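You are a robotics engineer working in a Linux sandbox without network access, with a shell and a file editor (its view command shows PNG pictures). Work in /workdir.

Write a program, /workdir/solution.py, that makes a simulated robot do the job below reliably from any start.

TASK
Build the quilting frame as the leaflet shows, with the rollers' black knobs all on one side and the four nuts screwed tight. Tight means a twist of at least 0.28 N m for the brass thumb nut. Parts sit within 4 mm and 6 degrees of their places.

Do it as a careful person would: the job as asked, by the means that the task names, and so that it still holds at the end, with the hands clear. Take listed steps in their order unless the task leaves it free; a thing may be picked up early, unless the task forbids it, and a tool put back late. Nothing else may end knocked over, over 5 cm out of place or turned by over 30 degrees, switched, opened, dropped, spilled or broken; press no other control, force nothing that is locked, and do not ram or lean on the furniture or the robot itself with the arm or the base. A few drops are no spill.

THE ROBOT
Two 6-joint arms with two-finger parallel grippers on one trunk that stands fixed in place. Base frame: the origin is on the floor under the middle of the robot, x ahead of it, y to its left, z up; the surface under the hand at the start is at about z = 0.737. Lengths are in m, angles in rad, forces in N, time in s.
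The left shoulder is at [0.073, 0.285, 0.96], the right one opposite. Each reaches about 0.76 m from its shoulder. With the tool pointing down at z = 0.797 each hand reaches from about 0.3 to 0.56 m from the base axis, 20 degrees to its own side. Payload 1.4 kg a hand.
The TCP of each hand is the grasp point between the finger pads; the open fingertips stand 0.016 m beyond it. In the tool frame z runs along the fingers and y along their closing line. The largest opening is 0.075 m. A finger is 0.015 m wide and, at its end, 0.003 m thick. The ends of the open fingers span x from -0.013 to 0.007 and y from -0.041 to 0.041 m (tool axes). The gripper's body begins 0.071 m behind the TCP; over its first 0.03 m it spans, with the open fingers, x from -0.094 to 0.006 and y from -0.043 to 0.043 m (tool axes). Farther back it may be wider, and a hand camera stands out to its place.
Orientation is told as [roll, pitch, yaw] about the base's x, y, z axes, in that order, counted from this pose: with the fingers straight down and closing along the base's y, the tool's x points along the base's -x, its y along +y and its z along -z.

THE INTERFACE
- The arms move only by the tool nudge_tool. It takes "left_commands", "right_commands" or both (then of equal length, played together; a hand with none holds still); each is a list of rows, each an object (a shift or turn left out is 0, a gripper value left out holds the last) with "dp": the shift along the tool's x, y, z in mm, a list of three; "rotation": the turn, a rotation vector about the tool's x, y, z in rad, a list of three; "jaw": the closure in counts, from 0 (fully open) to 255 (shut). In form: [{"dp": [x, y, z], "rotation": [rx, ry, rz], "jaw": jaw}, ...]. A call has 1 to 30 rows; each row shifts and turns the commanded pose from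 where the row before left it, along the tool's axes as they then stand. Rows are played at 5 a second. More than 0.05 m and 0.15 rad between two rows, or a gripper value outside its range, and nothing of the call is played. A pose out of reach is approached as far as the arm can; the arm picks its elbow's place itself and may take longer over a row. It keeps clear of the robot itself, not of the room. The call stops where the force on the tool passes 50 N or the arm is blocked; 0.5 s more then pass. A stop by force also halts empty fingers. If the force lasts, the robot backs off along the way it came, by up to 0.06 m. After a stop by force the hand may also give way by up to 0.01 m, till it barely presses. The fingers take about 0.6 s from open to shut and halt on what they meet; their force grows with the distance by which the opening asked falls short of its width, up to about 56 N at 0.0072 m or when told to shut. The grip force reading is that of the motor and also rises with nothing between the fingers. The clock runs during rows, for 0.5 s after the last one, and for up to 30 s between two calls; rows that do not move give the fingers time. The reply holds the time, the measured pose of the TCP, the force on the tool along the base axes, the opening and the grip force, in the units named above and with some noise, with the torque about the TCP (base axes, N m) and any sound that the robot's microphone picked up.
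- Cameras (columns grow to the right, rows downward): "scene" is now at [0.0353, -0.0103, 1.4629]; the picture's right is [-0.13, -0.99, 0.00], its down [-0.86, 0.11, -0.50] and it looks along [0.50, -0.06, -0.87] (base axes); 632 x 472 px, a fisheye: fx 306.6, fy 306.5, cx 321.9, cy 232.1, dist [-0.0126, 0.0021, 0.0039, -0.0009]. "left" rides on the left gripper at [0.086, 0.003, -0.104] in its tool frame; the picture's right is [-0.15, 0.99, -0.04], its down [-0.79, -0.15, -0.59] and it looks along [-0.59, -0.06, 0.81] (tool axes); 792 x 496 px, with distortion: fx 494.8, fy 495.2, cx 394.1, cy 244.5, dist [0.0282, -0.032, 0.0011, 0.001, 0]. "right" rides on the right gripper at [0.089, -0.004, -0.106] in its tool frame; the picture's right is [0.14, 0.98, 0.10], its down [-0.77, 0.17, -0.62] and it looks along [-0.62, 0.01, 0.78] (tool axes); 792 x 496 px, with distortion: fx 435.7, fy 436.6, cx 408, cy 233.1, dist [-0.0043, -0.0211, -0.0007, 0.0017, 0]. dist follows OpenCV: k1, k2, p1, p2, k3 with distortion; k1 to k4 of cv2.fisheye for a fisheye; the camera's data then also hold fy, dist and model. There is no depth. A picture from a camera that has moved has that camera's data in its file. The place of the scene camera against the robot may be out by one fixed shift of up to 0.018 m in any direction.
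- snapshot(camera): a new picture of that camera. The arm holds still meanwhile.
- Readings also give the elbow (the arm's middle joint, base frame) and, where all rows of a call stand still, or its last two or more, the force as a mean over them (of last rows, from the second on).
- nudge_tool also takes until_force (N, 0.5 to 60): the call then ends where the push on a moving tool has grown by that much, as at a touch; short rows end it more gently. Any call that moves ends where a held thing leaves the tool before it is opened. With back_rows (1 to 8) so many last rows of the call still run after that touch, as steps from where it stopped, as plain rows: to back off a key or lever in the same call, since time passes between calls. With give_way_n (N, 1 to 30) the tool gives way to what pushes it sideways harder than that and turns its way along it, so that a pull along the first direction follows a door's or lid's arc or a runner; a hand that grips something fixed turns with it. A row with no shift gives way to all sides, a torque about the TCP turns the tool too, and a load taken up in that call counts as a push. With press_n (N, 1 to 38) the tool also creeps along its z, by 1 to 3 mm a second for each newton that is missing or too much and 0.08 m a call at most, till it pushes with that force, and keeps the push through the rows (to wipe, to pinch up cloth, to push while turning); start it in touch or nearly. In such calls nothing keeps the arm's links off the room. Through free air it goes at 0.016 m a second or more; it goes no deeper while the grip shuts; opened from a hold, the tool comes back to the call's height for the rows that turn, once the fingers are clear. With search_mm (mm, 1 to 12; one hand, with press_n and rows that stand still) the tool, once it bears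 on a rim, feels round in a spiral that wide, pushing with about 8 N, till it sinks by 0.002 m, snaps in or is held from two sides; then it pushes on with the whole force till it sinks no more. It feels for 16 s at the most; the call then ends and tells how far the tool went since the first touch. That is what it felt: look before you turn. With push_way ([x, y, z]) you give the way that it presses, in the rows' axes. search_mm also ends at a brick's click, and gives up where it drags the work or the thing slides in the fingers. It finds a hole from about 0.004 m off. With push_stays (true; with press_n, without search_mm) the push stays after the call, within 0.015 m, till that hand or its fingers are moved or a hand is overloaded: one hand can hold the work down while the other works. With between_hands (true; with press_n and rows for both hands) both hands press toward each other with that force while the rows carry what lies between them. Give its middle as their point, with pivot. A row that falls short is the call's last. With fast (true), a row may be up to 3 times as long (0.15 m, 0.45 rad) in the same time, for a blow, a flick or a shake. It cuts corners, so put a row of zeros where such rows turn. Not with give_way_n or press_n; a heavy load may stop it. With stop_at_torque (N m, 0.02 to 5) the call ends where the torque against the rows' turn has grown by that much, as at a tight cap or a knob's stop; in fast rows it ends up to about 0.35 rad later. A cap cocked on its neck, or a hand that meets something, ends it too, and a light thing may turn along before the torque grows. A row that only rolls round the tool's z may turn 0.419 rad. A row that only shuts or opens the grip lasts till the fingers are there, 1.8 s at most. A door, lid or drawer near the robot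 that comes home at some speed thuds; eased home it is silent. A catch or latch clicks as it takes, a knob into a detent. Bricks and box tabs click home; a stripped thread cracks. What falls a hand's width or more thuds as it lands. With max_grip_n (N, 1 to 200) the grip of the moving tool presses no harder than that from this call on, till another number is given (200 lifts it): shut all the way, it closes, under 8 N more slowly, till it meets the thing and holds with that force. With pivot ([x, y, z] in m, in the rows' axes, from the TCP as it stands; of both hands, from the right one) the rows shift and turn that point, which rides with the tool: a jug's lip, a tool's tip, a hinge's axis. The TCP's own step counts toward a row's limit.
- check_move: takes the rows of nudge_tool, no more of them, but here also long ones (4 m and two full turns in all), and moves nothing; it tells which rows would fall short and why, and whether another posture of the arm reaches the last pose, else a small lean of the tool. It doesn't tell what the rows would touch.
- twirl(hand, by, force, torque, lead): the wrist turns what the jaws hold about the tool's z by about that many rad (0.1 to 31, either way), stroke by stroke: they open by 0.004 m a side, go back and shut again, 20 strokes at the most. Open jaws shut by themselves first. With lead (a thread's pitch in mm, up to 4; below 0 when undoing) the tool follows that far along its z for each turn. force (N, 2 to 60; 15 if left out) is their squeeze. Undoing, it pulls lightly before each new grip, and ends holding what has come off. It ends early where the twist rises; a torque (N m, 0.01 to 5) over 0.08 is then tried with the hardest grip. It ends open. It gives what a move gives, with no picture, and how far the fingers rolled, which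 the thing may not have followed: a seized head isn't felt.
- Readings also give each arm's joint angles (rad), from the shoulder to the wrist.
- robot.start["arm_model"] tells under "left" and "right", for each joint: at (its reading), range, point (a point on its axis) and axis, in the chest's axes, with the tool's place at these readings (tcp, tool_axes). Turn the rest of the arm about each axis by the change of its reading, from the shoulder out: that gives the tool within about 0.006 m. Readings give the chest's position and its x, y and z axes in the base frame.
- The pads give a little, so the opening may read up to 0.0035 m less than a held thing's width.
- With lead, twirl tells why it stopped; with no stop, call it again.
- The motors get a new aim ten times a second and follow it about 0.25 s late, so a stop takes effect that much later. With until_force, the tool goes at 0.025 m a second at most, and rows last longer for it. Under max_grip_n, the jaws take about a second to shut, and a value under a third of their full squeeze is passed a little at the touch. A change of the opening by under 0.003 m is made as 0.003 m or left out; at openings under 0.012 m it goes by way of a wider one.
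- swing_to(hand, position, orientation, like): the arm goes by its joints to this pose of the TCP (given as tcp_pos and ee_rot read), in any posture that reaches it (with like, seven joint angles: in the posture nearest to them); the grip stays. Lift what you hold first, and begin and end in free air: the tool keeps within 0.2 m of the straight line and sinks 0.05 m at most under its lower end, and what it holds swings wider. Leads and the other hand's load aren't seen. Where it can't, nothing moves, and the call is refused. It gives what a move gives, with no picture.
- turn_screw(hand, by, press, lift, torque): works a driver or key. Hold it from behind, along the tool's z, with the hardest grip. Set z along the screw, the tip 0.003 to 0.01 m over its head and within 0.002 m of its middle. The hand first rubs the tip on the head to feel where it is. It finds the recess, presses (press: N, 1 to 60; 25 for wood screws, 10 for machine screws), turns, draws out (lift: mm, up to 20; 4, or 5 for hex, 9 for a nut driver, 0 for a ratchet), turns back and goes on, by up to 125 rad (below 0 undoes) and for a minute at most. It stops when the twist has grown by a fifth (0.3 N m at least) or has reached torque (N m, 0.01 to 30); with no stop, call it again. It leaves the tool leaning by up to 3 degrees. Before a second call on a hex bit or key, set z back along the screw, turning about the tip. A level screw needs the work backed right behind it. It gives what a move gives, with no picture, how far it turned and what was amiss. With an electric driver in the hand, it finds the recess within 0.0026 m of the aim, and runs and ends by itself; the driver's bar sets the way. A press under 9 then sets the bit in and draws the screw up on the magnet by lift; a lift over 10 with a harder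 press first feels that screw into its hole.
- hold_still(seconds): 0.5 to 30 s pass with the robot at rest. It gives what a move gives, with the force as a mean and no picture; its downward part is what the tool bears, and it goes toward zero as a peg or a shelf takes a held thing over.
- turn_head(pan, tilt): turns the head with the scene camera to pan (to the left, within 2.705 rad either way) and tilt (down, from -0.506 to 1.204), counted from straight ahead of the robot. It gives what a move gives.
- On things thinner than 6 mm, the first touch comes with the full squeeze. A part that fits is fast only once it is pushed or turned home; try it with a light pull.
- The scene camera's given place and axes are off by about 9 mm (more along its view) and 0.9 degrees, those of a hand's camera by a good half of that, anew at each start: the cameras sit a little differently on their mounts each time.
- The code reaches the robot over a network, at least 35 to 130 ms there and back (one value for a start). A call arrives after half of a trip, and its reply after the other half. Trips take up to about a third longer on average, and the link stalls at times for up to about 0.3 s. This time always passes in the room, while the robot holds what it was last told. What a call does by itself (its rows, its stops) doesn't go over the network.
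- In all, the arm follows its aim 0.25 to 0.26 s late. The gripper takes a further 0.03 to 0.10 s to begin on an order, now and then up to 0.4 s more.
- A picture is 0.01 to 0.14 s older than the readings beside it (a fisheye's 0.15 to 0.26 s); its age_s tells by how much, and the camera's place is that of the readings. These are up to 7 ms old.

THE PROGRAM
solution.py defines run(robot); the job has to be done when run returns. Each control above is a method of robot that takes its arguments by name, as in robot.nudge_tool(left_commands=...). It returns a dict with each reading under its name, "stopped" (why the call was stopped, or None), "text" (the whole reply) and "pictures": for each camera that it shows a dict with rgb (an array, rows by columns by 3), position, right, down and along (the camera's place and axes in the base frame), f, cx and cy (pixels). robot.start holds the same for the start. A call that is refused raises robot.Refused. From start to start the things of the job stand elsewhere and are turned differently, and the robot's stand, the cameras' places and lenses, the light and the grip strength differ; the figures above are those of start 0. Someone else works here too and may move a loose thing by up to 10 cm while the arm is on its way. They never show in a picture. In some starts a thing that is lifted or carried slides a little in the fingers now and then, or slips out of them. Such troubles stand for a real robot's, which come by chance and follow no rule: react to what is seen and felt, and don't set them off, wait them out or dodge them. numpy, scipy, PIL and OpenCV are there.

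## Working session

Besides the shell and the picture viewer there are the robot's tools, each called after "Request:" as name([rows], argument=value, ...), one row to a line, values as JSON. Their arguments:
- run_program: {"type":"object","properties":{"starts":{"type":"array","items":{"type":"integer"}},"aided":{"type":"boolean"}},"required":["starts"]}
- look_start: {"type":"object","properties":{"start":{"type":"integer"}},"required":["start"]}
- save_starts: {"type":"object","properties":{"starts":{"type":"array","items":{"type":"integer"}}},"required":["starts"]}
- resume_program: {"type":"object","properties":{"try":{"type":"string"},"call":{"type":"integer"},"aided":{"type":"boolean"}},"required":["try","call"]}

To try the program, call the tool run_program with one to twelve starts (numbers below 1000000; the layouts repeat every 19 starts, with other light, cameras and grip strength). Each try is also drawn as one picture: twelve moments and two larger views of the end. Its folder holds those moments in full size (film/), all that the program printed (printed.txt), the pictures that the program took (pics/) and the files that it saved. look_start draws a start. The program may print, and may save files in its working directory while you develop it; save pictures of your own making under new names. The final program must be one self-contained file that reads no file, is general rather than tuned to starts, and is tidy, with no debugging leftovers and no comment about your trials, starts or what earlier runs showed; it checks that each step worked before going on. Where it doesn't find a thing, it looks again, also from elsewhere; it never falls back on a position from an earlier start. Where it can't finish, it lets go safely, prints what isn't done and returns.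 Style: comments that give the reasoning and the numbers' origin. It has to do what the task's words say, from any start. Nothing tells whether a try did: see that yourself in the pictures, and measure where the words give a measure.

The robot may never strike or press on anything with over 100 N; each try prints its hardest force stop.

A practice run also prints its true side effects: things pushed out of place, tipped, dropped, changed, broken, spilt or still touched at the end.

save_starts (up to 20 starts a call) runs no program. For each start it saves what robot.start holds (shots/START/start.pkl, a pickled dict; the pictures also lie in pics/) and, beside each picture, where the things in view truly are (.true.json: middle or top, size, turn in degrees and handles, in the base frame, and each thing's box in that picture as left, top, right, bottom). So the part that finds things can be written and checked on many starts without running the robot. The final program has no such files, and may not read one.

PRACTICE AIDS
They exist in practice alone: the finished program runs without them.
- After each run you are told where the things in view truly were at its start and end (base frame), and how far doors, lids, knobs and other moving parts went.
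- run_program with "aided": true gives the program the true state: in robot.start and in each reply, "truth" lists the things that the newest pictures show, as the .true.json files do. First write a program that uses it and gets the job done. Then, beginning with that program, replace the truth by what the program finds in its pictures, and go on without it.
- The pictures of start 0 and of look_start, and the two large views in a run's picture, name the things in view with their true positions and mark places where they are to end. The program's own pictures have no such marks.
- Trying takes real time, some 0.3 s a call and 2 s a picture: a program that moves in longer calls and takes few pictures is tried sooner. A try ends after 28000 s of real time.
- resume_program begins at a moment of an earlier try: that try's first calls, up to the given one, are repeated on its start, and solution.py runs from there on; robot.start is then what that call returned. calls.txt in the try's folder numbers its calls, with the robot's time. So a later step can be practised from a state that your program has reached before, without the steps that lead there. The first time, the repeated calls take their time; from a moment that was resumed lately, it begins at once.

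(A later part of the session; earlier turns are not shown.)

```bash
cd /workdir; cat src/c_arm.py
```

```text
# ------------------------------------------------------------------------------------------
# Arms
# ------------------------------------------------------------------------------------------
class Trouble(Exception):
    """A step did not work out; the caller looks again and tries anew."""


JOINTS = [0, 1, 3, 4, 5, 6]  # the readings list seven angles, of which the third is fixed
# Measured on these arms, shoulder to wrist.  A joint slides only while its aim leads it, by a
# sum of four terms (rad): a fixed one and one for the way it moves, then the change of both
# per N m by which gravity's torque exceeds the usual.  Each arm learns its own as it goes.
LEADS = 1e-3 * np.array([[0, -3, 0, 0, 0, 0], [7, 26, 18, 23, 18, 17], [0, -.5, 0, -4, 0, 0], [0, 1, 1, 0, 0, 0]])
LEADS_SPREAD = 1e-3 * np.array([[2, 5, 5, 5, 3, 3], [2, 4, 4, 4, 3, 3], [0, 1, 1, 8, 8, 0], [0, 1.5, 1.5, 5, 0, 0]])
USUAL_TORQUE = np.array([0, 9, 5.4, .7, 0, 0])
STIFFNESS = np.array([80, 80, 80, 12, 12, 12])       # of the servos, N m / rad
JITTER = np.array([.45, .45, .45, 2, 2, 2]) * 1e-3   # each new aim of the tool is off by this much
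BACKLASH = 2.5e-3
# Prior spread of what separates an arm's readings from the truth: its mount (shift, turn),
# the joints' zero points, their sag per N m of gravity and their backlash, the fingers' place
# on the wrist, a remainder that holds only for the present posture, and the camera's place on
# the hand (shift, turn).
ARM_ERRORS = 1e-3 * np.array([4, 4, 3, 10, 12, 8] + [12, 15, 20, 25, 25, 15] + [0, 2, 4, 10, 10, 5]
                             + [1.2] * 6 + [1, .5, 1] + [.8, .8, .9, 2.5, 2.5, 2.5] + [4, 4, 6, 6, 6, 6])
REMAINDER, CAMERA = slice(27, 33), slice(33, 39)
USUAL_BACKLASH = np.array([2.7, 1.5, .8, 2, 2.6, 2.2]) * 1e-3


class Link:
    """The robot, with its newest readings."""

    def __init__(self, robot):
        self.robot, self.reading = robot, robot.start

    def call(self, name, **arguments):
        try:
            reply = getattr(self.robot, name)(**arguments)
        except self.robot.Refused as refusal:
            raise Trouble(f'{name} was refused: {refusal}') from None
        if 'left_tcp_pos' in reply:
            self.reading = reply
        return reply


class Arm:
    """Kinematics, the errors of the readings, and motion that makes up for joint friction."""

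    def __init__(self, link, name, slot):
        self.link, self.name, self.slot = link, name, slot
        self.side = 1 if name == 'left' else -1
        start = link.reading
        model = start['arm_model'][name]
        chest = pose(np.array(start['chest axes']).T, start['chest position'])
        self.zero = np.array(model['at'])[JOINTS]
        self.limits = np.array(model['range'])[JOINTS]
        self.points = apply(chest, model['point'])[JOINTS]
        self.axes = np.array([unit(chest[:3, :3] @ model['axis'][j]) for j in JOINTS])
        home = chest @ pose(np.array(model['tool_axes']).T, model['tcp'])
        self.home = pose(Rotation.from_matrix(home[:3, :3]).as_matrix(), home[:3, 3])
        self.measure_links()
        self.camera = inverse(self.home) @ Picture(start['pictures'][name]).read
        self.errors = np.zeros(len(ARM_ERRORS))
        self.q = self.zero.copy()       # joint angles as read
        self.aim = self.home.copy()     # the commanded pose, which the rows move
        self.aim_q = self.zero.copy()
        self.aim_known = True
        self.play = np.zeros(6)         # the side of its backlash at which each joint rests
        self.leads, self.leads_P = LEADS.ravel(), np.diag(LEADS_SPREAD.ravel() ** 2)
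        self.pose = self.home.copy()    # the fingers' true pose; kept by World.refresh
        self.fingers = Body('fingers', solids=finger_shapes(self.opening))
        self.fingers.parent, self.fingers.relative = self, np.eye(4)
        self.held, self.calibrated = None, False

    # --- kinematics
    def chain(self, q):
        """Tool pose, and each joint's point and axis."""
        R, p, points, axes = np.eye(3), np.zeros(3), [], []
        for point, axis, angle in zip(self.points, self.axes, q - self.zero):
            points.append(R @ point + p)
            axes.append(R @ axis)
            R = R @ turn(axis * angle)
            p = points[-1] - R @ point
        return pose(R, p) @ self.home, np.array(points), np.array(axes)

    def jacobian(self, q, point=(0, 0, 0)):
        """Twist of a point of the tool for each joint."""
        tool, points, axes = self.chain(q)
        return np.vstack([np.cross(axes, apply(tool, point) - points).T, axes.T])

    def measure_links(self):
        """Link lengths, from the posture with the upper arm upright and the tool hanging."""
        tool, P, A = self.chain(np.array([0, 0, 1, 1, 1, 0]) * np.pi / 2)
        self.wrist = apply(inverse(tool), [P[5, 0], P[5, 1], P[4, 2]])
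        self.foot, self.shoulder = P[0, :2], (P[1, 0] - P[0, 0], P[1, 2])
        self.lengths = (P[2, 2] - P[1, 2], norm(P[3] - P[2]), P[3, 2] - P[4, 2])
        self.crook = np.arctan2(P[3, 2] - P[2, 2], P[3, 0] - P[2, 0])
        self.signs = np.sign([A[0, 2], A[4, 0], A[5, 2]])

    def solve(self, M):
        """Joint angles that read as the pose M, in closed form: joints 2 to 4 are parallel and
        the wrist's centre lies in their plane.  None if the arm is too short."""
        upper, fore, drop = self.lengths
        centre = apply(M, self.wrist)
        out = centre[:2] - self.foot
        heading = np.arctan2(out[1], out[0])
        Q = turn(-EZ * heading) @ M[:3, :3] @ DOWN
        pitch, lean = np.arctan2(Q[0, 2], Q[2, 2]), np.arcsin(np.clip(-Q[1, 2], -1, 1))
        x = np.hypot(*out) + drop * np.sin(pitch) - self.shoulder[0]
        z = centre[2] + drop * np.cos(pitch) - self.shoulder[1]
        cosine = (x * x + z * z - upper ** 2 - fore ** 2) / (2 * upper * fore)
        if abs(cosine) >= 1:
            return None
        bend = np.arccos(cosine)
        q2 = np.arctan2(x, z) - np.arctan2(fore * np.sin(bend), upper + fore * cosine)
        q3 = bend + self.crook
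        return np.array([heading * self.signs[0], q2, q3, pitch - q2 - q3 + np.pi,
                         np.pi / 2 + lean * self.signs[1], np.arctan2(Q[1, 0], Q[1, 1]) * self.signs[2]])

    def room(self, q):
        """Least angle left to a joint's end or to an elbow too straight to steer."""
        if q is None:
            return -1.0
        return min((q - self.limits[:, 0]).min(), (self.limits[:, 1] - q).min(),
                   (q[2] - self.crook - .2) / 2)

    def joint_errors(self, q):
        """For each joint the factors of its three errors: 1, gravity's torque, backlash side."""
        tool, P, A = self.chain(q)
        middles = np.array([(P[1] + P[2]) / 2, (P[2] + P[3]) / 2, (P[3] + P[4]) / 2, P[5],
                            apply(tool, [-.03, 0, -.11])])
        weights = np.array([12, 9, 4.5, 4, 7])  # N, rough: the filter scales them
        torque = np.zeros(6)
        for j in range(1, 6):
            moment = weights[j - 1:] @ (middles[j - 1:] - P[j])
            torque[j] = moment[0] * A[j, 1] - moment[1] * A[j, 0]
        return np.array([np.ones(6), torque, -self.play])

    def true_pose(self, q):
        e = self.errors
        q = q + (self.joint_errors(q) * e[6:24].reshape(3, 6)).sum(0) - USUAL_BACKLASH * self.play
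        M = turned(self.chain(q)[0], e[3:6], self.points[0])
        return nudged(shifted(M, e[:3] + M[:3, :3] @ e[24:27]), e[REMAINDER])

    def error_jacobian(self):
        """Twist of the fingers for each of the arm's errors (the camera's own move nothing)."""
        J = self.jacobian(self.q)
        return np.hstack([lever(self.pose[:3, 3] - self.points[0]),
                          *(J * factor for factor in self.joint_errors(self.q)),
                          lever(np.zeros(3), self.pose[:3, :3])[:, :3], np.eye(6), np.zeros((6, 6))])

    def reach(self, M, margin=.04):
        """Joint readings at which the fingers truly stand at M, or None."""
        asked = M
        for _ in range(2):
            q = self.solve(asked)
            if q is None:
                return None
            asked = nudged(asked, difference(M, self.true_pose(q)))
        q = self.solve(asked)
        return q if self.room(q) > margin else None

    # --- readings
    def value(self, name):
        return np.array(self.link.reading[f'{self.name}_{name}'])

    @property
    def opening(self):
        return float(self.value('grip_width'))

    def read(self, camera=None):
        """Joint angles from all readings together: the listed angles and the tool's turn come
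        in steps of 0.1 degrees, a picture's axes and the positions much finer."""
        listed = self.value('joint angles')[JOINTS]
        if camera is None:
            R = Rotation.from_euler('xyz', self.value('ee_rot')).as_matrix() @ DOWN
            tool, fine = pose(R, self.value('tcp_pos')), 1
        else:
            tool, fine = camera @ inverse(self.camera), 4
        weights = np.array([8, 8, 8, fine, fine, fine])
        J = self.jacobian(listed) * weights[:, None]
        miss = difference(tool, self.chain(listed)[0]) * weights
        q = listed + np.linalg.solve(J.T @ J + np.eye(6), J.T @ miss)
        self.play = np.clip(self.play + (q - self.q) / BACKLASH, -1, 1)
        self.q = q

    # --- motion
    def nudge(self, rows, **options):
        reply = self.link.call('nudge_tool', **{self.name + '_commands': rows}, **options)
        self.read()
        if reply['stopped'] or 'out of reach' in reply['text'] or set(options) - {'max_grip_n'}:
            self.aim_known = False
        return reply

    def anchor(self):
        """After a stop or a pressing call the commanded pose is unknown: set it to where the
        tool stands, which also takes all load off the work."""
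        if not self.aim_known:
            aim = self.chain(self.q)[0]
            angles = Rotation.from_matrix(aim[:3, :3] @ DOWN).as_euler('xyz')
            self.aim, self.aim_q, self.aim_known = aim, self.q.copy(), True
            self.link.call('swing_to', hand=self.name, position=aim[:3, 3].tolist(),
                           orientation=angles.tolist(), like=self.value('joint angles').tolist())
            self.read()

    def rows_to(self, aim_q):
        """Rows that bring the commanded pose to these joint angles, within a row's limits."""
        aim_q = np.clip(aim_q, self.limits[:, 0] + .01, self.limits[:, 1] - .01)
        step = difference(self.chain(aim_q)[0], self.aim)
        count = int(max(norm(step[:3]) / .04, norm(step[3:]) / .13)) + 1
        rows = []
        for q in np.linspace(self.aim_q, aim_q, count + 1)[1:]:
            M = self.chain(q)[0]
            D = inverse(self.aim) @ M
            rows.append({'dp': (D[:3, 3] / MM).tolist(), 'rotation': turn_of(D).tolist()})
            self.aim = M
        self.aim_q = aim_q
        return rows

    def command(self, aims, **options):
        """Play joint aims, then a row at rest for the wrist to finish creeping."""
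        rows = [row for q in aims for row in self.rows_to(q)] + [{'dp': [0, 0, 0]}]
        for i in range(0, len(rows), 30):
            try:
                reply = self.nudge(rows[i:i + 30], **options)
            except Trouble:
                self.aim_known = False
                raise
            if not self.aim_known:
                raise Trouble(f'the {self.name} arm stopped: {reply["stopped"] or "out of reach"}')

    def lead_terms(self, q, way):
        """The matrix that turns self.leads into each joint's lead."""
        load = self.joint_errors(q)[1] - USUAL_TORQUE
        return np.hstack([np.diag(factor) for factor in (np.ones(6), way, load, way * load)])

    def jitter(self):
        """The joints' share of the aim's jitter; ten times the usual with a nearly straight elbow."""
        return np.linalg.inv(self.jacobian(self.q)) * JITTER

    def follow(self, path, force=None):
        """Go through joint readings, each joint's aim leading it enough to overcome friction.
        force: given when the tool is in touch, what it is to exert (base axes)."""
        self.anchor()
        start, way, aims = self.q.copy(), np.zeros(6), []
        turning_point = start.copy()
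        for q in path:
            moves = abs(q - turning_point) > 1e-3
            way = np.where(moves, np.sign(q - turning_point), way)
            turning_point = np.where(moves, q, turning_point)
            push = 0 if force is None else self.jacobian(q)[:3].T @ force / STIFFNESS
            aims.append(q + self.lead_terms(q, way) @ self.leads + push)
        self.command(aims)
        lately = way * (path[-1] - (path[-4] if len(path) > 3 else start))
        self.play = np.where(lately > .012, way, self.play)
        self.leads_P[:6, :6] += np.diag(LEADS_SPREAD[0] ** 2) * np.clip(abs(self.q - start).max() / 2, .01, .25)
        if force is None:
            self.learn(way, lately > (len(path) > 1) * 3 * norm(self.jitter(), axis=1))

    def learn(self, way, slid):
        """A joint that slid right to its stop shows the lead that it needs."""
        H, jitter = self.lead_terms(self.q, way)[slid], self.jitter()[slid]
        surprise = (self.aim_q - self.q)[slid] - H @ self.leads
        S = H @ self.leads_P @ H.T + jitter @ jitter.T + np.eye(len(H)) * 1.5e-3 ** 2
        if slid.any():
            outlier = max(1, surprise @ np.linalg.solve(S, surprise) / (4 * len(H)))
            gain = self.leads_P @ H.T @ np.linalg.inv(S * outlier)
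            self.leads, self.leads_P = self.leads + gain @ surprise, self.leads_P - gain @ H @ self.leads_P

    def line(self, goal, step=.012, start=None):
        """Joint readings along the straight way to a true pose; None where out of reach."""
        start = self.true_pose(self.q) if start is None else start
        twist = difference(goal, start)
        count = int(max(norm(twist[:3]), .2 * norm(twist[3:])) / step) + 1
        path = [self.reach(nudged(start, twist * (i + 1) / count), .015) for i in range(count)]
        return None if any(q is None for q in path) else path

    def move(self, goal, step=.012, force=None):
        path = self.line(goal, step)
        if path is None:
            raise Trouble(f'the {self.name} arm does not reach {goal[:3, 3].round(3)}')
        self.follow(path, force)

    def settle(self, goal, point, within, tries):
        """Correct until a point of the tool lies within so many mm and mrad of the goal, and
        return the miss.  Every joint that moves errs a little, so only those worth it are moved."""
        allowed, offset = np.array(within) * 1e-3, pose(p=point)
        draws = np.random.default_rng(0).normal(size=(2, 100, 6))
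        for attempt in range(tries + 1):
            miss = difference(goal @ offset, self.true_pose(self.q) @ offset) / allowed
            if abs(miss).max() < 1 + attempt / tries / 2 or attempt == tries:
                break
            J, jitter = self.jacobian(self.q, point) / allowed[:, None], self.jitter()
            errors, band = draws[0] @ jitter.T + draws[1] * LEADS_SPREAD[0] / 3, self.leads[6:12]
            options = []
            for chosen in list(itertools.product((0, 1), repeat=6))[1:]:
                A = J * chosen
                step = np.linalg.solve(A.T @ A + np.eye(6) / .06 ** 2, A.T @ miss)
                slack = USUAL_BACKLASH * (np.sign(step) - self.play) * chosen
                lead = step + slack + np.sign(step) * band + errors
                moved = lead - lead.clip(-band - abs(slack), band + abs(slack))
                options.append((((miss - moved @ J.T) ** 2).mean(), [self.q + step + slack]))
            # Near full stretch the jitter does no harm to joints that all slide along with it:
            # fold the arm by a millimetre or two, and come out again.
            fold = 3 * jitter @ unit(jitter[2]) * [0, 1, 1, 1, 0, 0]
            end = self.q + step + USUAL_BACKLASH * (np.sign(np.where(fold, -fold, step)) - self.play)
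            options.append((1.5 * ((errors @ J.T) ** 2).mean(), [end + fold, end]))
            self.follow(min(options, key=lambda option: option[0])[1])
        return miss * allowed

    def jaws(self, opening, force=200):
        counts = int(np.clip(round(255 * (1 - opening / .075)), 0, 255))
        self.nudge([{'jaw': counts}], max_grip_n=force)
```

```bash
cd /workdir; cat src/d_world.py
```

```text
# ------------------------------------------------------------------------------------------
# The estimate of the scene
# ------------------------------------------------------------------------------------------
KIT = dict(board=1, base=1, leg=4, rail=2, roller=3, keeper=2, nut=4)
# A part in its place shows about 0.8 of its edges, one a few mm off 0.65, a wrong place 0.25.
GOOD_MATCH, CLEAR_MATCH = .55, .76


def spread(shift, height, tilt, yaw):
    """Standard deviations of a pose from mm and degrees."""
    return np.array([shift * MM, shift * MM, height * MM, tilt * DEG, tilt * DEG, yaw * DEG])


def root_of(covariance):
    """L with L L' = covariance, leaving out the directions that are fixed."""
    values, vectors = np.linalg.eigh(covariance)
    free = values > 1e-13
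    return vectors[:, free] * np.sqrt(values[free])


class World:
    """Kalman filter over the kit's scale, the head camera's error, both arms' errors and every
    part's pose."""
    SCALE, HEAD = 0, slice(1, 7)

    def __init__(self, link):
        self.link, self.rng = link, np.random.default_rng(0)
        n = len(ARM_ERRORS)
        self.arms = [Arm(link, name, slice(7 + i * n, 7 + (i + 1) * n))
                     for i, name in enumerate(('left', 'right'))]
        kinds = [kind for kind, count in KIT.items() for _ in range(count)]
        first = 7 + 2 * n
        self.bodies = [Body(kind, slice(first + 6 * i, first + 6 * i + 6)) for i, kind in enumerate(kinds)]
        self.board, self.base = self.bodies[:2]
        self.scale, self.head = .965, np.zeros(6)
        self.P = np.diag(np.r_[.03, spread(9, 13, .7, .7), ARM_ERRORS, ARM_ERRORS,
                               np.zeros(6 * len(kinds))] ** 2)

    # --- book-keeping
    @property
    def mm(self):
        """One millimetre of the kit's drawing, in metres."""
        return self.scale * MM

    def known(self, kind=None):
        return [b for b in self.bodies if b.relative is not None and kind in (None, b.kind)]

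    def missing(self, kind):
        return [b for b in self.bodies if b.relative is None and b.kind == kind]

    def on(self, parent, relative):
        """Pose in the base frame of a pose on a part, whose lengths go with the kit's scale."""
        if parent is None:
            return relative
        factor = 1 if isinstance(parent, Arm) else self.scale
        return parent.pose @ pose(relative[:3, :3], relative[:3, 3] * factor)

    def other(self, arm):
        return self.arms[arm is self.arms[0]]

    def where(self, place):
        """A place's pose, moved along with the parts that it rests on."""
        offsets = [(s.part.relative - s.relative)[:3, 3] * [1, 1, 0] for s in place.supports if s.part]
        return self.on(place.parent, shifted(place.relative, np.mean(offsets or [0 * EZ], 0)))

    def floors(self, points):
        """The height of the table, the board or the base under each point."""
        heights = np.full(len(points), self.board.pose[2, 3] - BOARD_SIZE[2] * self.mm)
        for body, size in ((self.board, BOARD_SIZE), (self.base, BASE_SIZE)):
            if body.relative is not None:
                inside = abs(apply(inverse(body.pose), points)) < np.array(size) * self.mm / 2
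                heights[inside[:, 0] & inside[:, 1]] = body.pose[2, 3]
        return heights

    def rest(self, kind, M):
        """M lowered or raised till a part there rests on what is under most of it."""
        points = apply(M, SKINS[kind] * self.scale)
        return shifted(M, EZ * (np.median(self.floors(points)) - points[:, 2].min()))

    def refresh(self):
        for arm in self.arms:
            arm.pose = arm.fingers.pose = arm.true_pose(arm.q)
        for body in self.known():
            body.pose, body.scale = self.on(body.parent, body.relative), self.scale

    def put(self, body, parent, M, deviations):
        """Believe that a body is at M, carried by parent; deviations are in the parent's axes."""
        self.refresh()
        relative = M if parent is None else inverse(parent.pose) @ M
        factor = self.scale if isinstance(parent, Body) else 1
        self.forget(body)
        body.parent, body.relative = parent, pose(relative[:3, :3], relative[:3, 3] / factor)
        self.loosen(body, deviations)
        self.refresh()

    def forget(self, body):
        body.parent = body.relative = None
        self.P[body.slot, :] = self.P[:, body.slot] = 0

    def loosen(self, body, deviations):
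        self.P[body.slot, body.slot] += np.diag(np.square(deviations))

    def change(self, x):
        self.scale += x[self.SCALE]
        self.head = self.head + x[self.HEAD]
        for arm in self.arms:
            arm.errors = arm.errors + x[arm.slot]
        for body in self.known():
            body.relative = nudged(body.relative, x[body.slot])
        self.refresh()

    def save(self):
        return (self.scale, self.head, self.P.copy(), [a.errors for a in self.arms],
                [(b.parent, b.relative) for b in self.bodies])

    def restore(self, saved):
        self.scale, self.head, P, errors, places = saved
        self.P = P.copy()
        for arm, e in zip(self.arms, errors):
            arm.errors = e
        for body, (parent, relative) in zip(self.bodies, places):
            body.parent, body.relative = parent, relative
        self.refresh()

    # --- how the state moves what a picture shows
    def twist(self, thing):
        """Twist of an arm's or a body's origin for each state."""
        J = np.zeros((6, len(self.P)))
        if isinstance(thing, Arm):
            J[:, thing.slot] = thing.error_jacobian()
            return J
        axes = np.eye(3)
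        if thing.parent is not None:
            axes, r = thing.parent.pose[:3, :3], thing.pose[:3, 3] - thing.parent.pose[:3, 3]
            J = lever(r) @ self.twist(thing.parent)
            if isinstance(thing.parent, Body):
                J[:3, self.SCALE] += r / self.scale
        if thing.slot:
            J[:, thing.slot] = lever(np.zeros(3), axes)
        return J

    def aim_camera(self, picture):
        """Set a picture's true pose; returns its twist for each state."""
        arm = picture.arm
        if arm is None:
            picture.pose = picture.read @ nudged(np.eye(4), self.head)
            J = np.zeros((6, len(self.P)))
            J[:, self.HEAD] = lever(np.zeros(3), picture.read[:3, :3])
            return J
        picture.pose = arm.pose @ nudged(arm.camera, arm.errors[CAMERA])
        J = lever(picture.pose[:3, 3] - arm.pose[:3, 3]) @ self.twist(arm)
        J[:, arm.slot][:, CAMERA] = lever(np.zeros(3), arm.pose[:3, :3])
        return J

    def scenery(self, picture):
        """All that can show in a picture; the arms are rough blocks that only hide things."""
        bodies = self.known() + [DECK]
        for arm in self.arms:
            if arm is picture.arm:
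                bodies.append(arm.fingers)
                continue
            joints = arm.chain(arm.q)[1]
            hand = Body('robot', solids=[box([-40, 0, -90], [120, 140, 220], UNKNOWN),
                                         box([60, 0, -115], [100, 50, 50], UNKNOWN)])
            hand.pose = arm.pose
            bodies.append(hand)
            for a, b in zip(joints[1:4], joints[2:5]):
                limb = Body('robot', solids=[box([0, 0, 0], [norm(b - a) / MM + 90, 100, 100], UNKNOWN)])
                limb.pose = pose(Rotation.align_vectors([b - a], [EX])[0].as_matrix(), (a + b) / 2)
                bodies.append(limb)
        return bodies

    def predict(self, picture, scenery, wanted):
        """The edges of the wanted bodies, and their pixel shifts for each state."""
        camera = self.aim_camera(picture)
        edges = Edges(picture, scenery, wanted)
        motion = np.zeros((len(edges.body), 2, len(self.P)))
        for i in np.unique(edges.body):
            body, k = scenery[i], edges.body == i
            r, slope = edges.points[k] - body.pose[:3, 3], edges.slope[k]
            relative = self.twist(body) - lever(body.pose[:3, 3] - picture.pose[:3, 3]) @ camera
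            motion[k] = np.concatenate([slope, np.cross(r[:, None], slope)], 2) @ relative
            if body.slot:
                motion[k, :, self.SCALE] += np.einsum('nij,nj->ni', slope, r) / self.scale
        return edges, motion

    def fit(self, picture, scenery, wanted, attempt=0):
        """One Kalman update from the edges of the wanted bodies; sets their match and seen."""
        L = root_of(self.P)
        z = np.zeros(L.shape[1])  # the change so far, in units of the prior's spread
        for body in wanted:
            body.match = body.seen = 0.0
        for stage in ('wide', 'rough', 'fine')[0 if attempt else 1:]:
            edges, motion = self.predict(picture, scenery, wanted)
            if len(motion) < 8:
                self.change(-L @ z)
                return
            if stage == 'wide':
                step = edges.search(picture, motion @ L, self.rng, signed=attempt % 2)
            else:
                A = np.einsum('ni,nij->nj', edges.normals, motion) @ L
                sigmas = np.array([4, 3, 2.5, 2, 1.5] if stage == 'rough' else [2, 1.5, 1.2, 1.2])
                sigmas = sigmas * (.6 if picture.fisheye else 1)
                offsets, weights = edges.candidates(picture, int(2.5 * sigmas[0]) + 1)
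                step = np.zeros(len(z))
                for i, sigma in enumerate(sigmas):
                    found, belief = nearest_edges(offsets, weights, A @ step, sigma)
                    if stage == 'fine' and i >= 2:
                        belief = belief * self.judge(scenery, edges, belief)
                    # Neighbouring points share their errors, so none counts as better than 2 px.
                    w = belief / max(sigma, 2.0) ** 2
                    information = A.T @ (A * w[:, None]) + np.eye(len(z))
                    step = np.linalg.solve(information, A.T @ (w * found) - z)
            z = z + step
            self.change(L @ step)
        self.P = L @ np.linalg.solve(information, L.T)
        self.aim_camera(picture)

    @staticmethod
    def judge(scenery, edges, belief):
        """Rate each body by the share of its edges found, and say which points to trust.  A bar
        that is off lengthwise still shows its long edges, so its worst direction counts too."""
        trusted = np.zeros(len(belief), bool)
        for i in np.unique(edges.body):
            body, k = scenery[i], edges.body == i
            strength = edges.strength[k]
            ways = np.einsum('ni,nij->nj', edges.normals[k], edges.slope[k]) @ body.pose[:3, :3]
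            weight = strength[:, None] * ways ** 2 / (ways ** 2).sum(1, keepdims=True)
            share = belief[k] @ strength / strength.sum()
            worst = ((belief[k] @ weight + 2 * share) / (weight.sum(0) + 2)).min()
            body.match, body.seen = (share + 2 * worst) / 3, strength.sum()
            trusted[k] = body.match > GOOD_MATCH - .1
        return trusted

    def fit_best(self, picture, scenery, wanted, tries):
        """Fit from where the bodies are believed to be; unless that is convincing, also from
        wide searches.  Leaves the best fit, or no change if none is any good; returns its match."""
        before, best = self.save(), None
        for attempt in range(tries + 1):
            self.restore(before)
            self.fit(picture, scenery, wanted, attempt)
            seen = sum(b.seen for b in wanted)
            score = sum(b.match * b.seen for b in wanted) / (seen + 1)
            if best is None or score > best[0]:
                best = score, self.save(), [(b.match, b.seen) for b in wanted]
            if best[0] > CLEAR_MATCH or seen == 0:
                break
        self.restore(best[1] if best[0] > GOOD_MATCH - .12 else before)
        for body, (match, seen) in zip(wanted, best[2]):
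            body.match, body.seen = match, seen
        return best[0]

    # --- looking
    def snapshot(self, arm=None):
        name = arm.name if arm else 'scene'
        picture = Picture(self.link.call('snapshot', camera=name)['pictures'][name], arm)
        if arm:
            arm.read(picture.read)
            arm.fingers.solids = finger_shapes(arm.opening)
        self.refresh()
        self.aim_camera(picture)
        return picture

    def doubt(self, body):
        """Roughly how far a body's ends may be from where they are believed, in m."""
        variance = np.diag(self.P)[body.slot]
        return np.sqrt(variance[:3].sum() + .06 ** 2 * variance[3:].sum())

    def age(self, arm, loaded):
        """Between pictures half of an arm's remainder fades and a new share comes in; a larger
        one if the hand presses on something, which bends the arm by a millimetre or two."""
        k = np.arange(len(self.P))[arm.slot][REMAINDER]
        arm.errors = arm.errors.copy()
        arm.errors[REMAINDER] /= 2
        self.P[k, :] /= 2
        self.P[:, k] /= 2
        self.P[k, k] += ARM_ERRORS[REMAINDER] ** 2 * (6 if loaded else .75) + arm.errors[REMAINDER] ** 2
        self.refresh()

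    def family(self, body):
        return [b for b in self.known() if body in (b, b.parent)]

    def absorb(self, picture, suspects=None, loaded=False):
        """Update everything from a picture.  The camera is fixed first, on what is well known,
        then each doubtful part is sought by itself.  suspects: for parts that may have slipped
        or been moved, how far to seek them unless they show clearly where they were."""
        scenery, arm, suspects = self.scenery(picture), picture.arm, suspects or {}
        if arm:
            self.age(arm, loaded)
            match = self.fit_best(picture, scenery, [arm.fingers], 0 if arm.calibrated else 8)
            arm.calibrated |= match > GOOD_MATCH
        else:
            self.P[self.HEAD, self.HEAD] += np.diag(spread(.5, .5, .1, .1) ** 2)
        groups = [self.family(b) for b in self.known()[1:] if b in suspects or self.doubt(b) > 3 * MM]
        steady = [b for b in self.known() if not any(b in group for group in groups)]
        self.fit_best(picture, scenery, steady, 3)
        for group in groups:
            before = self.save()
            match = self.fit_best(picture, scenery, group, 3)
            if group[0] in suspects and match < CLEAR_MATCH:
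                stayed, marks = self.save(), [(b.match, b.seen) for b in group]
                self.restore(before)
                self.loosen(group[0], suspects[group[0]])
                if self.fit_best(picture, scenery, group, 8) < max(match + .05, GOOD_MATCH):
                    self.restore(stayed)
                    for body, mark in zip(group, marks):
                        body.match, body.seen = mark
        self.aim_camera(picture)

    def look(self, arm=None, suspects=None, loaded=False):
        picture = self.snapshot(arm)
        self.absorb(picture, suspects, loaded)
        return picture
```

```bash
cd /workdir; cat src/e_find.py
```

```text
# ------------------------------------------------------------------------------------------
# Finding things whose place is unknown
# ------------------------------------------------------------------------------------------
TABLE_HEIGHT = .737  # as told, to within a centimetre or so; the filter refines it


class PlanView:
    """A picture redrawn as seen from above on a level plane; rows go along y, columns along x."""
    CELL = 2 * MM

    def __init__(self, picture, middle, half):
        x, y = np.meshgrid(*(np.arange(-h, h, self.CELL) for h in half))
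        points = np.stack([x, y, 0 * x], -1) + middle
        pixels = picture.project(points)
        shown = picture.inside(pixels, 2) & ((points - picture.pose[:3, 3]) @ picture.pose[:3, 2] > .03)
        shown[:2, :2] |= not shown.any()
        window = np.ix_(shown.any(1), shown.any(0))
        self.points, self.shown = points[window], shown[window]
        self.tones = lookup(picture.blurred(.5 if picture.fisheye else 1.2), pixels[window])

    def sweep(self, image, yaws, rate):
        """Best rating and its yaw for each cell; rate sees the image with that yaw along its rows."""
        h, w = image.shape[:2]
        best, best_yaw = np.full((h, w), -np.inf, np.float32), np.zeros((h, w))
        for yaw in yaws:
            c, s = abs(np.cos(yaw)), abs(np.sin(yaw))
            size = int(w * c + h * s) + 2, int(w * s + h * c) + 2
            A = cv2.getRotationMatrix2D((w / 2, h / 2), yaw / DEG, 1)
            A[:, 2] += (np.array(size) - (w, h)) / 2
            rating = rate(cv2.warpAffine(image, A, size, borderMode=cv2.BORDER_REPLICATE))
            rating = cv2.warpAffine(rating, A, (w, h), flags=cv2.INTER_LINEAR | cv2.WARP_INVERSE_MAP)
            best_yaw[rating > best] = yaw
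            best = np.maximum(best, rating)
        return np.where(self.shown, best, -np.inf), best_yaw

    def peaks(self, rating, yaws, count):
        tops = np.argwhere((rating == cv2.dilate(rating, np.ones((9, 9)))) & (rating > 0))
        tops = sorted(map(tuple, tops), key=lambda cell: -rating[cell])[:count]
        return [(rating[cell], self.points[cell], yaws[cell]) for cell in tops]


def slid(image, dx, dy):
    """The image's values at an offset, in cells, from each cell."""
    return np.roll(image, (-round(dy), -round(dx)), (0, 1))


def edge_strength(tones, dx, dy):
    """From 0 to 1; a step of 0.1 in warmth or 0.17 in lightness gives a half."""
    step = cv2.transform(cv2.absdiff(slid(tones, dx, dy), slid(tones, -dx, -dy)), np.float32([[1, .6]]))
    return step / (step + .1)


def rate_oblong(tones, length, width):
    """How much each cell looks like the middle of a rectangle of this size (cells): edges on all
    four sides, and long ones that stop at the ends, unlike the grain or the board's rim."""
    lengthwise = edge_strength(cv2.blur(tones, (9, 1)), 0, 1)
    crosswise = cv2.dilate(edge_strength(cv2.blur(tones, (1, int(width * .4) * 2 + 1)), 1, 0), np.ones((1, 3)))
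    long_runs, short_runs = cv2.blur(lengthwise, (int(length * .45) * 2 + 1, 1)), cv2.blur(lengthwise, (9, 1))
    sides = [slid(long_runs, 0, k * width / 2) for k in (-1, 1)]
    ends = [slid(crosswise, k * length / 2, 0) for k in (-1, 1)]
    pair = slid(short_runs, 0, width / 2) + slid(short_runs, 0, -width / 2)
    beyond = slid(pair, length / 2 + 12, 0) + slid(pair, -length / 2 - 12, 0)
    return np.sqrt(np.sqrt(sides[0] * sides[1] * ends[0] * ends[1] + 1e-6)) - .08 * beyond


def rate_disc(tones, diameter):
    """Brass is warmer than anything around it."""
    warmth = cv2.blur(tones[..., 0], (5, 5))
    around = [slid(warmth, *(.85 * diameter * turn(k * np.pi / 4 * EZ)[:2, 0])) for k in range(8)]
    return cv2.blur(warmth, (7, 7)) - np.sort(around, 0)[-2] - .1


# The ways a part can lie: its turn, the length and width of what then shows from above, and
# where the middle of that lies from the part's origin (mm).
ATTITUDES = dict(
    base=[(0 * EX, *BASE_SIZE[:2], 0)],
    leg=[(k * np.pi / 2 * EY, LEG_BODY, LEG_SIDE, k * LEG_BODY / 2) for k in (1, -1)],
    rail=[(k * np.pi / 2 * EX, BAR_LENGTH, BAR_WIDTH + 1, 0) for k in (0, 1, -1, 2)],
    keeper=[(k * np.pi / 2 * EX, BAR_LENGTH, width, 0) for k, width in enumerate((BAR_WIDTH, KEEPER_HEIGHT))],
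    roller=[(k * np.pi * EZ, ROLLER_BODY - 20, ROLLER_DIAMETER, 0) for k in (0, 1)],
    nut=[(k * np.pi * EX, NUT_DIAMETER, NUT_DIAMETER, 0) for k in (0, 1)])


class Finder:
    """Proposes poses from a plan view and lets the filter's edge fit judge them."""

    def __init__(self, world):
        self.world, self.mat_colours = world, {}

    def showing(self, picture, body, points, material):
        """Those of some points at which a body shows this material in a picture."""
        scenery, eye = self.world.scenery(picture), picture.pose[:3, 3]
        points = points[picture.inside(picture.project(points))]
        _, owner, found, _ = cast(scenery, eye, points - eye)
        return points[(owner // 100 == scenery.index(body)) & (found == material)]

    def right_colour(self, picture, body):
        """Whether what shows in a body's place is nearer to its colour than to any other of the
        kit.  The mat in the same picture tells the camera's colour cast."""
        w = self.world
        grid = np.mgrid[-.14:.15:.025, -.4:.41:.025, 0:1].reshape(3, -1).T
        mat = self.showing(picture, w.board, apply(w.board.pose, grid), MAT)
        if len(mat) > 12:
            self.mat_colours[picture.arm] = picture.colour(mat)
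        material = body.solids[0].material
        points = self.showing(picture, body, apply(body.pose, SKINS[body.kind] * .7 * w.scale), material)
        if len(points) < 8 or picture.arm not in self.mat_colours:
            return False
        colour = np.minimum(picture.colour(points) - self.mat_colours[picture.arm], COLOURS[BRASS][1])
        misses = {m: norm((colour - c) * [1, 1, .2]) for m, c in COLOURS.items()}
        return misses[material] < min(misses.values()) + .02

    def board(self, picture):
        """The blue mat is colder than the table around it and than the base on it."""
        w, view = self.world, PlanView(picture, [.5, 0, TABLE_HEIGHT + BOARD_SIZE[2] * MM], (.4, .8))

        def rate(warmth):
            def total(length, width):
                size = tuple(int(v * w.mm / view.CELL / 2) * 2 + 1 for v in (length, width))
                return cv2.blur(warmth, size, borderType=cv2.BORDER_REPLICATE) * length * width, length * width
            (outer, n2), (mat, n1) = total(BOARD_SIZE[0] + 30, BOARD_SIZE[1] + 30), total(*BOARD_SIZE[:2])
            base, n0 = total(*BASE_SIZE[:2])
            base = slid(base, BASE_X * w.mm / view.CELL, 0)
            return (outer - mat) / (n2 - n1) + base / n0 - 2 * (mat - base) / (n1 - n0)

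        warmth = view.tones[..., 0]
        warmth = np.clip(warmth - np.percentile(warmth[view.shown], 2), 0, .45)
        for _, point, yaw in view.peaks(*view.sweep(warmth, np.arange(-20, 21, 1.5) * DEG, rate), 3):
            before = w.save()
            w.put(w.board, None, flat(point, yaw), spread(10, 10, 0, 2))
            w.put(w.base, w.board, w.on(w.board, flat([BASE_X * MM, 0, BASE_SIZE[2] * MM])), spread(4, 0, 0, 1))
            if w.fit_best(picture, w.scenery(picture), [w.board, w.base], 9) > GOOD_MATCH:
                return True
            w.restore(before)
        return False

    def proposals(self, picture, kind):
        """Spots and yaws at which something shaped like a part shows, the likeliest first."""
        w, eye, spots = self.world, picture.pose[:3, 3], []
        level = w.board.pose[2, 3] + (.012 if kind in ('keeper', 'nut', 'roller') else .018)
        view, cells = PlanView(picture, [*w.board.pose[:2, 3], level], (.33, .66)), w.mm / PlanView.CELL
        for length, width in {a[1:3] for a in ATTITUDES[kind]}:
            if kind == 'nut':
                swept = view.sweep(view.tones, [0], lambda tones: rate_disc(tones, length * cells))
            else:
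                swept = view.sweep(view.tones, np.arange(0, np.pi, 8 / max(length, width)),
                                   lambda tones: rate_oblong(tones, length * cells, width * cells))
            spots += view.peaks(*swept, 60)
        for _, point, yaw in sorted(spots, key=lambda spot: -spot[0]):
            # Nothing known may show there, other than the board's or the base's top.
            if cast(w.scenery(picture), eye, [point - eye])[1][0] in (-1, 0, 1, 2, 100):
                yield point, yaw

    def attitudes(self, picture, kind, point, yaw):
        """For each way of lying, the pose of a part whose top shows at a point."""
        w, eye, poses = self.world, picture.pose[:3, 3], []
        for vector, _, _, offset in ATTITUDES[kind]:
            R, top = turn(yaw * EZ) @ turn(vector), point[2]
            for _ in range(2):  # slide along the ray to the height of the part's top
                middle = eye + (point - eye) * (top - eye[2]) / (point[2] - eye[2])
                M = w.rest(kind, pose(R, middle - turn(yaw * EZ)[:, 0] * offset * w.mm))
                top = M[2, 3] if kind == 'roller' else apply(M, SKINS[kind] * w.scale)[:, 2].max()
            poses.append(M)
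        return poses

    def choose(self, picture, body, poses, deviations, needed, tries=2):
        """Put a body at the one of these poses that explains most edges, if any matches well
        enough.  The first pose is the usual one, and has a head start."""
        w = self.world
        before, best = w.save(), (0, w.save())
        for i, M in enumerate(poses):
            w.restore(before)
            w.put(body, w.board, M, deviations)
            match = w.fit_best(picture, w.scenery(picture), [body], tries)
            if not self.right_colour(picture, body):
                break
            score = (match - .5) * np.sqrt(body.seen) * (1 if i else 1.15)
            if match > needed and body.seen > 12 and score > best[0]:
                best = score, w.save()
        w.restore(best[1])
        w.aim_camera(picture)
        body.rough = picture.arm is None
        return body.relative is not None

    def parts(self, picture, kind, hints=()):
        """Seek all missing parts of a kind in one picture; hints are spots to try first."""
        w = self.world
        spots = itertools.chain(hints, self.proposals(picture, kind))
        for _ in range(len(w.missing(kind)) + 4):
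            spot = next(spots, None) if w.missing(kind) else None
            if spot is None:
                return
            poses = self.attitudes(picture, kind, *spot)
            if all(norm(b.pose[:3, 3] - poses[0][:3, 3]) > .02 for b in w.known(kind)):
                # A part that lies across the rim of the board or the base may lean.
                leans = np.ptp(w.floors(apply(poses[0], SKINS[kind] * w.scale))) > MM
                deviations = spread(4, .5 + 3 * leans, 6 * leans, 0 if kind == 'nut' else 2)
                self.choose(picture, w.missing(kind)[0], poses, deviations, .62, 2 + 3 * leans)
```

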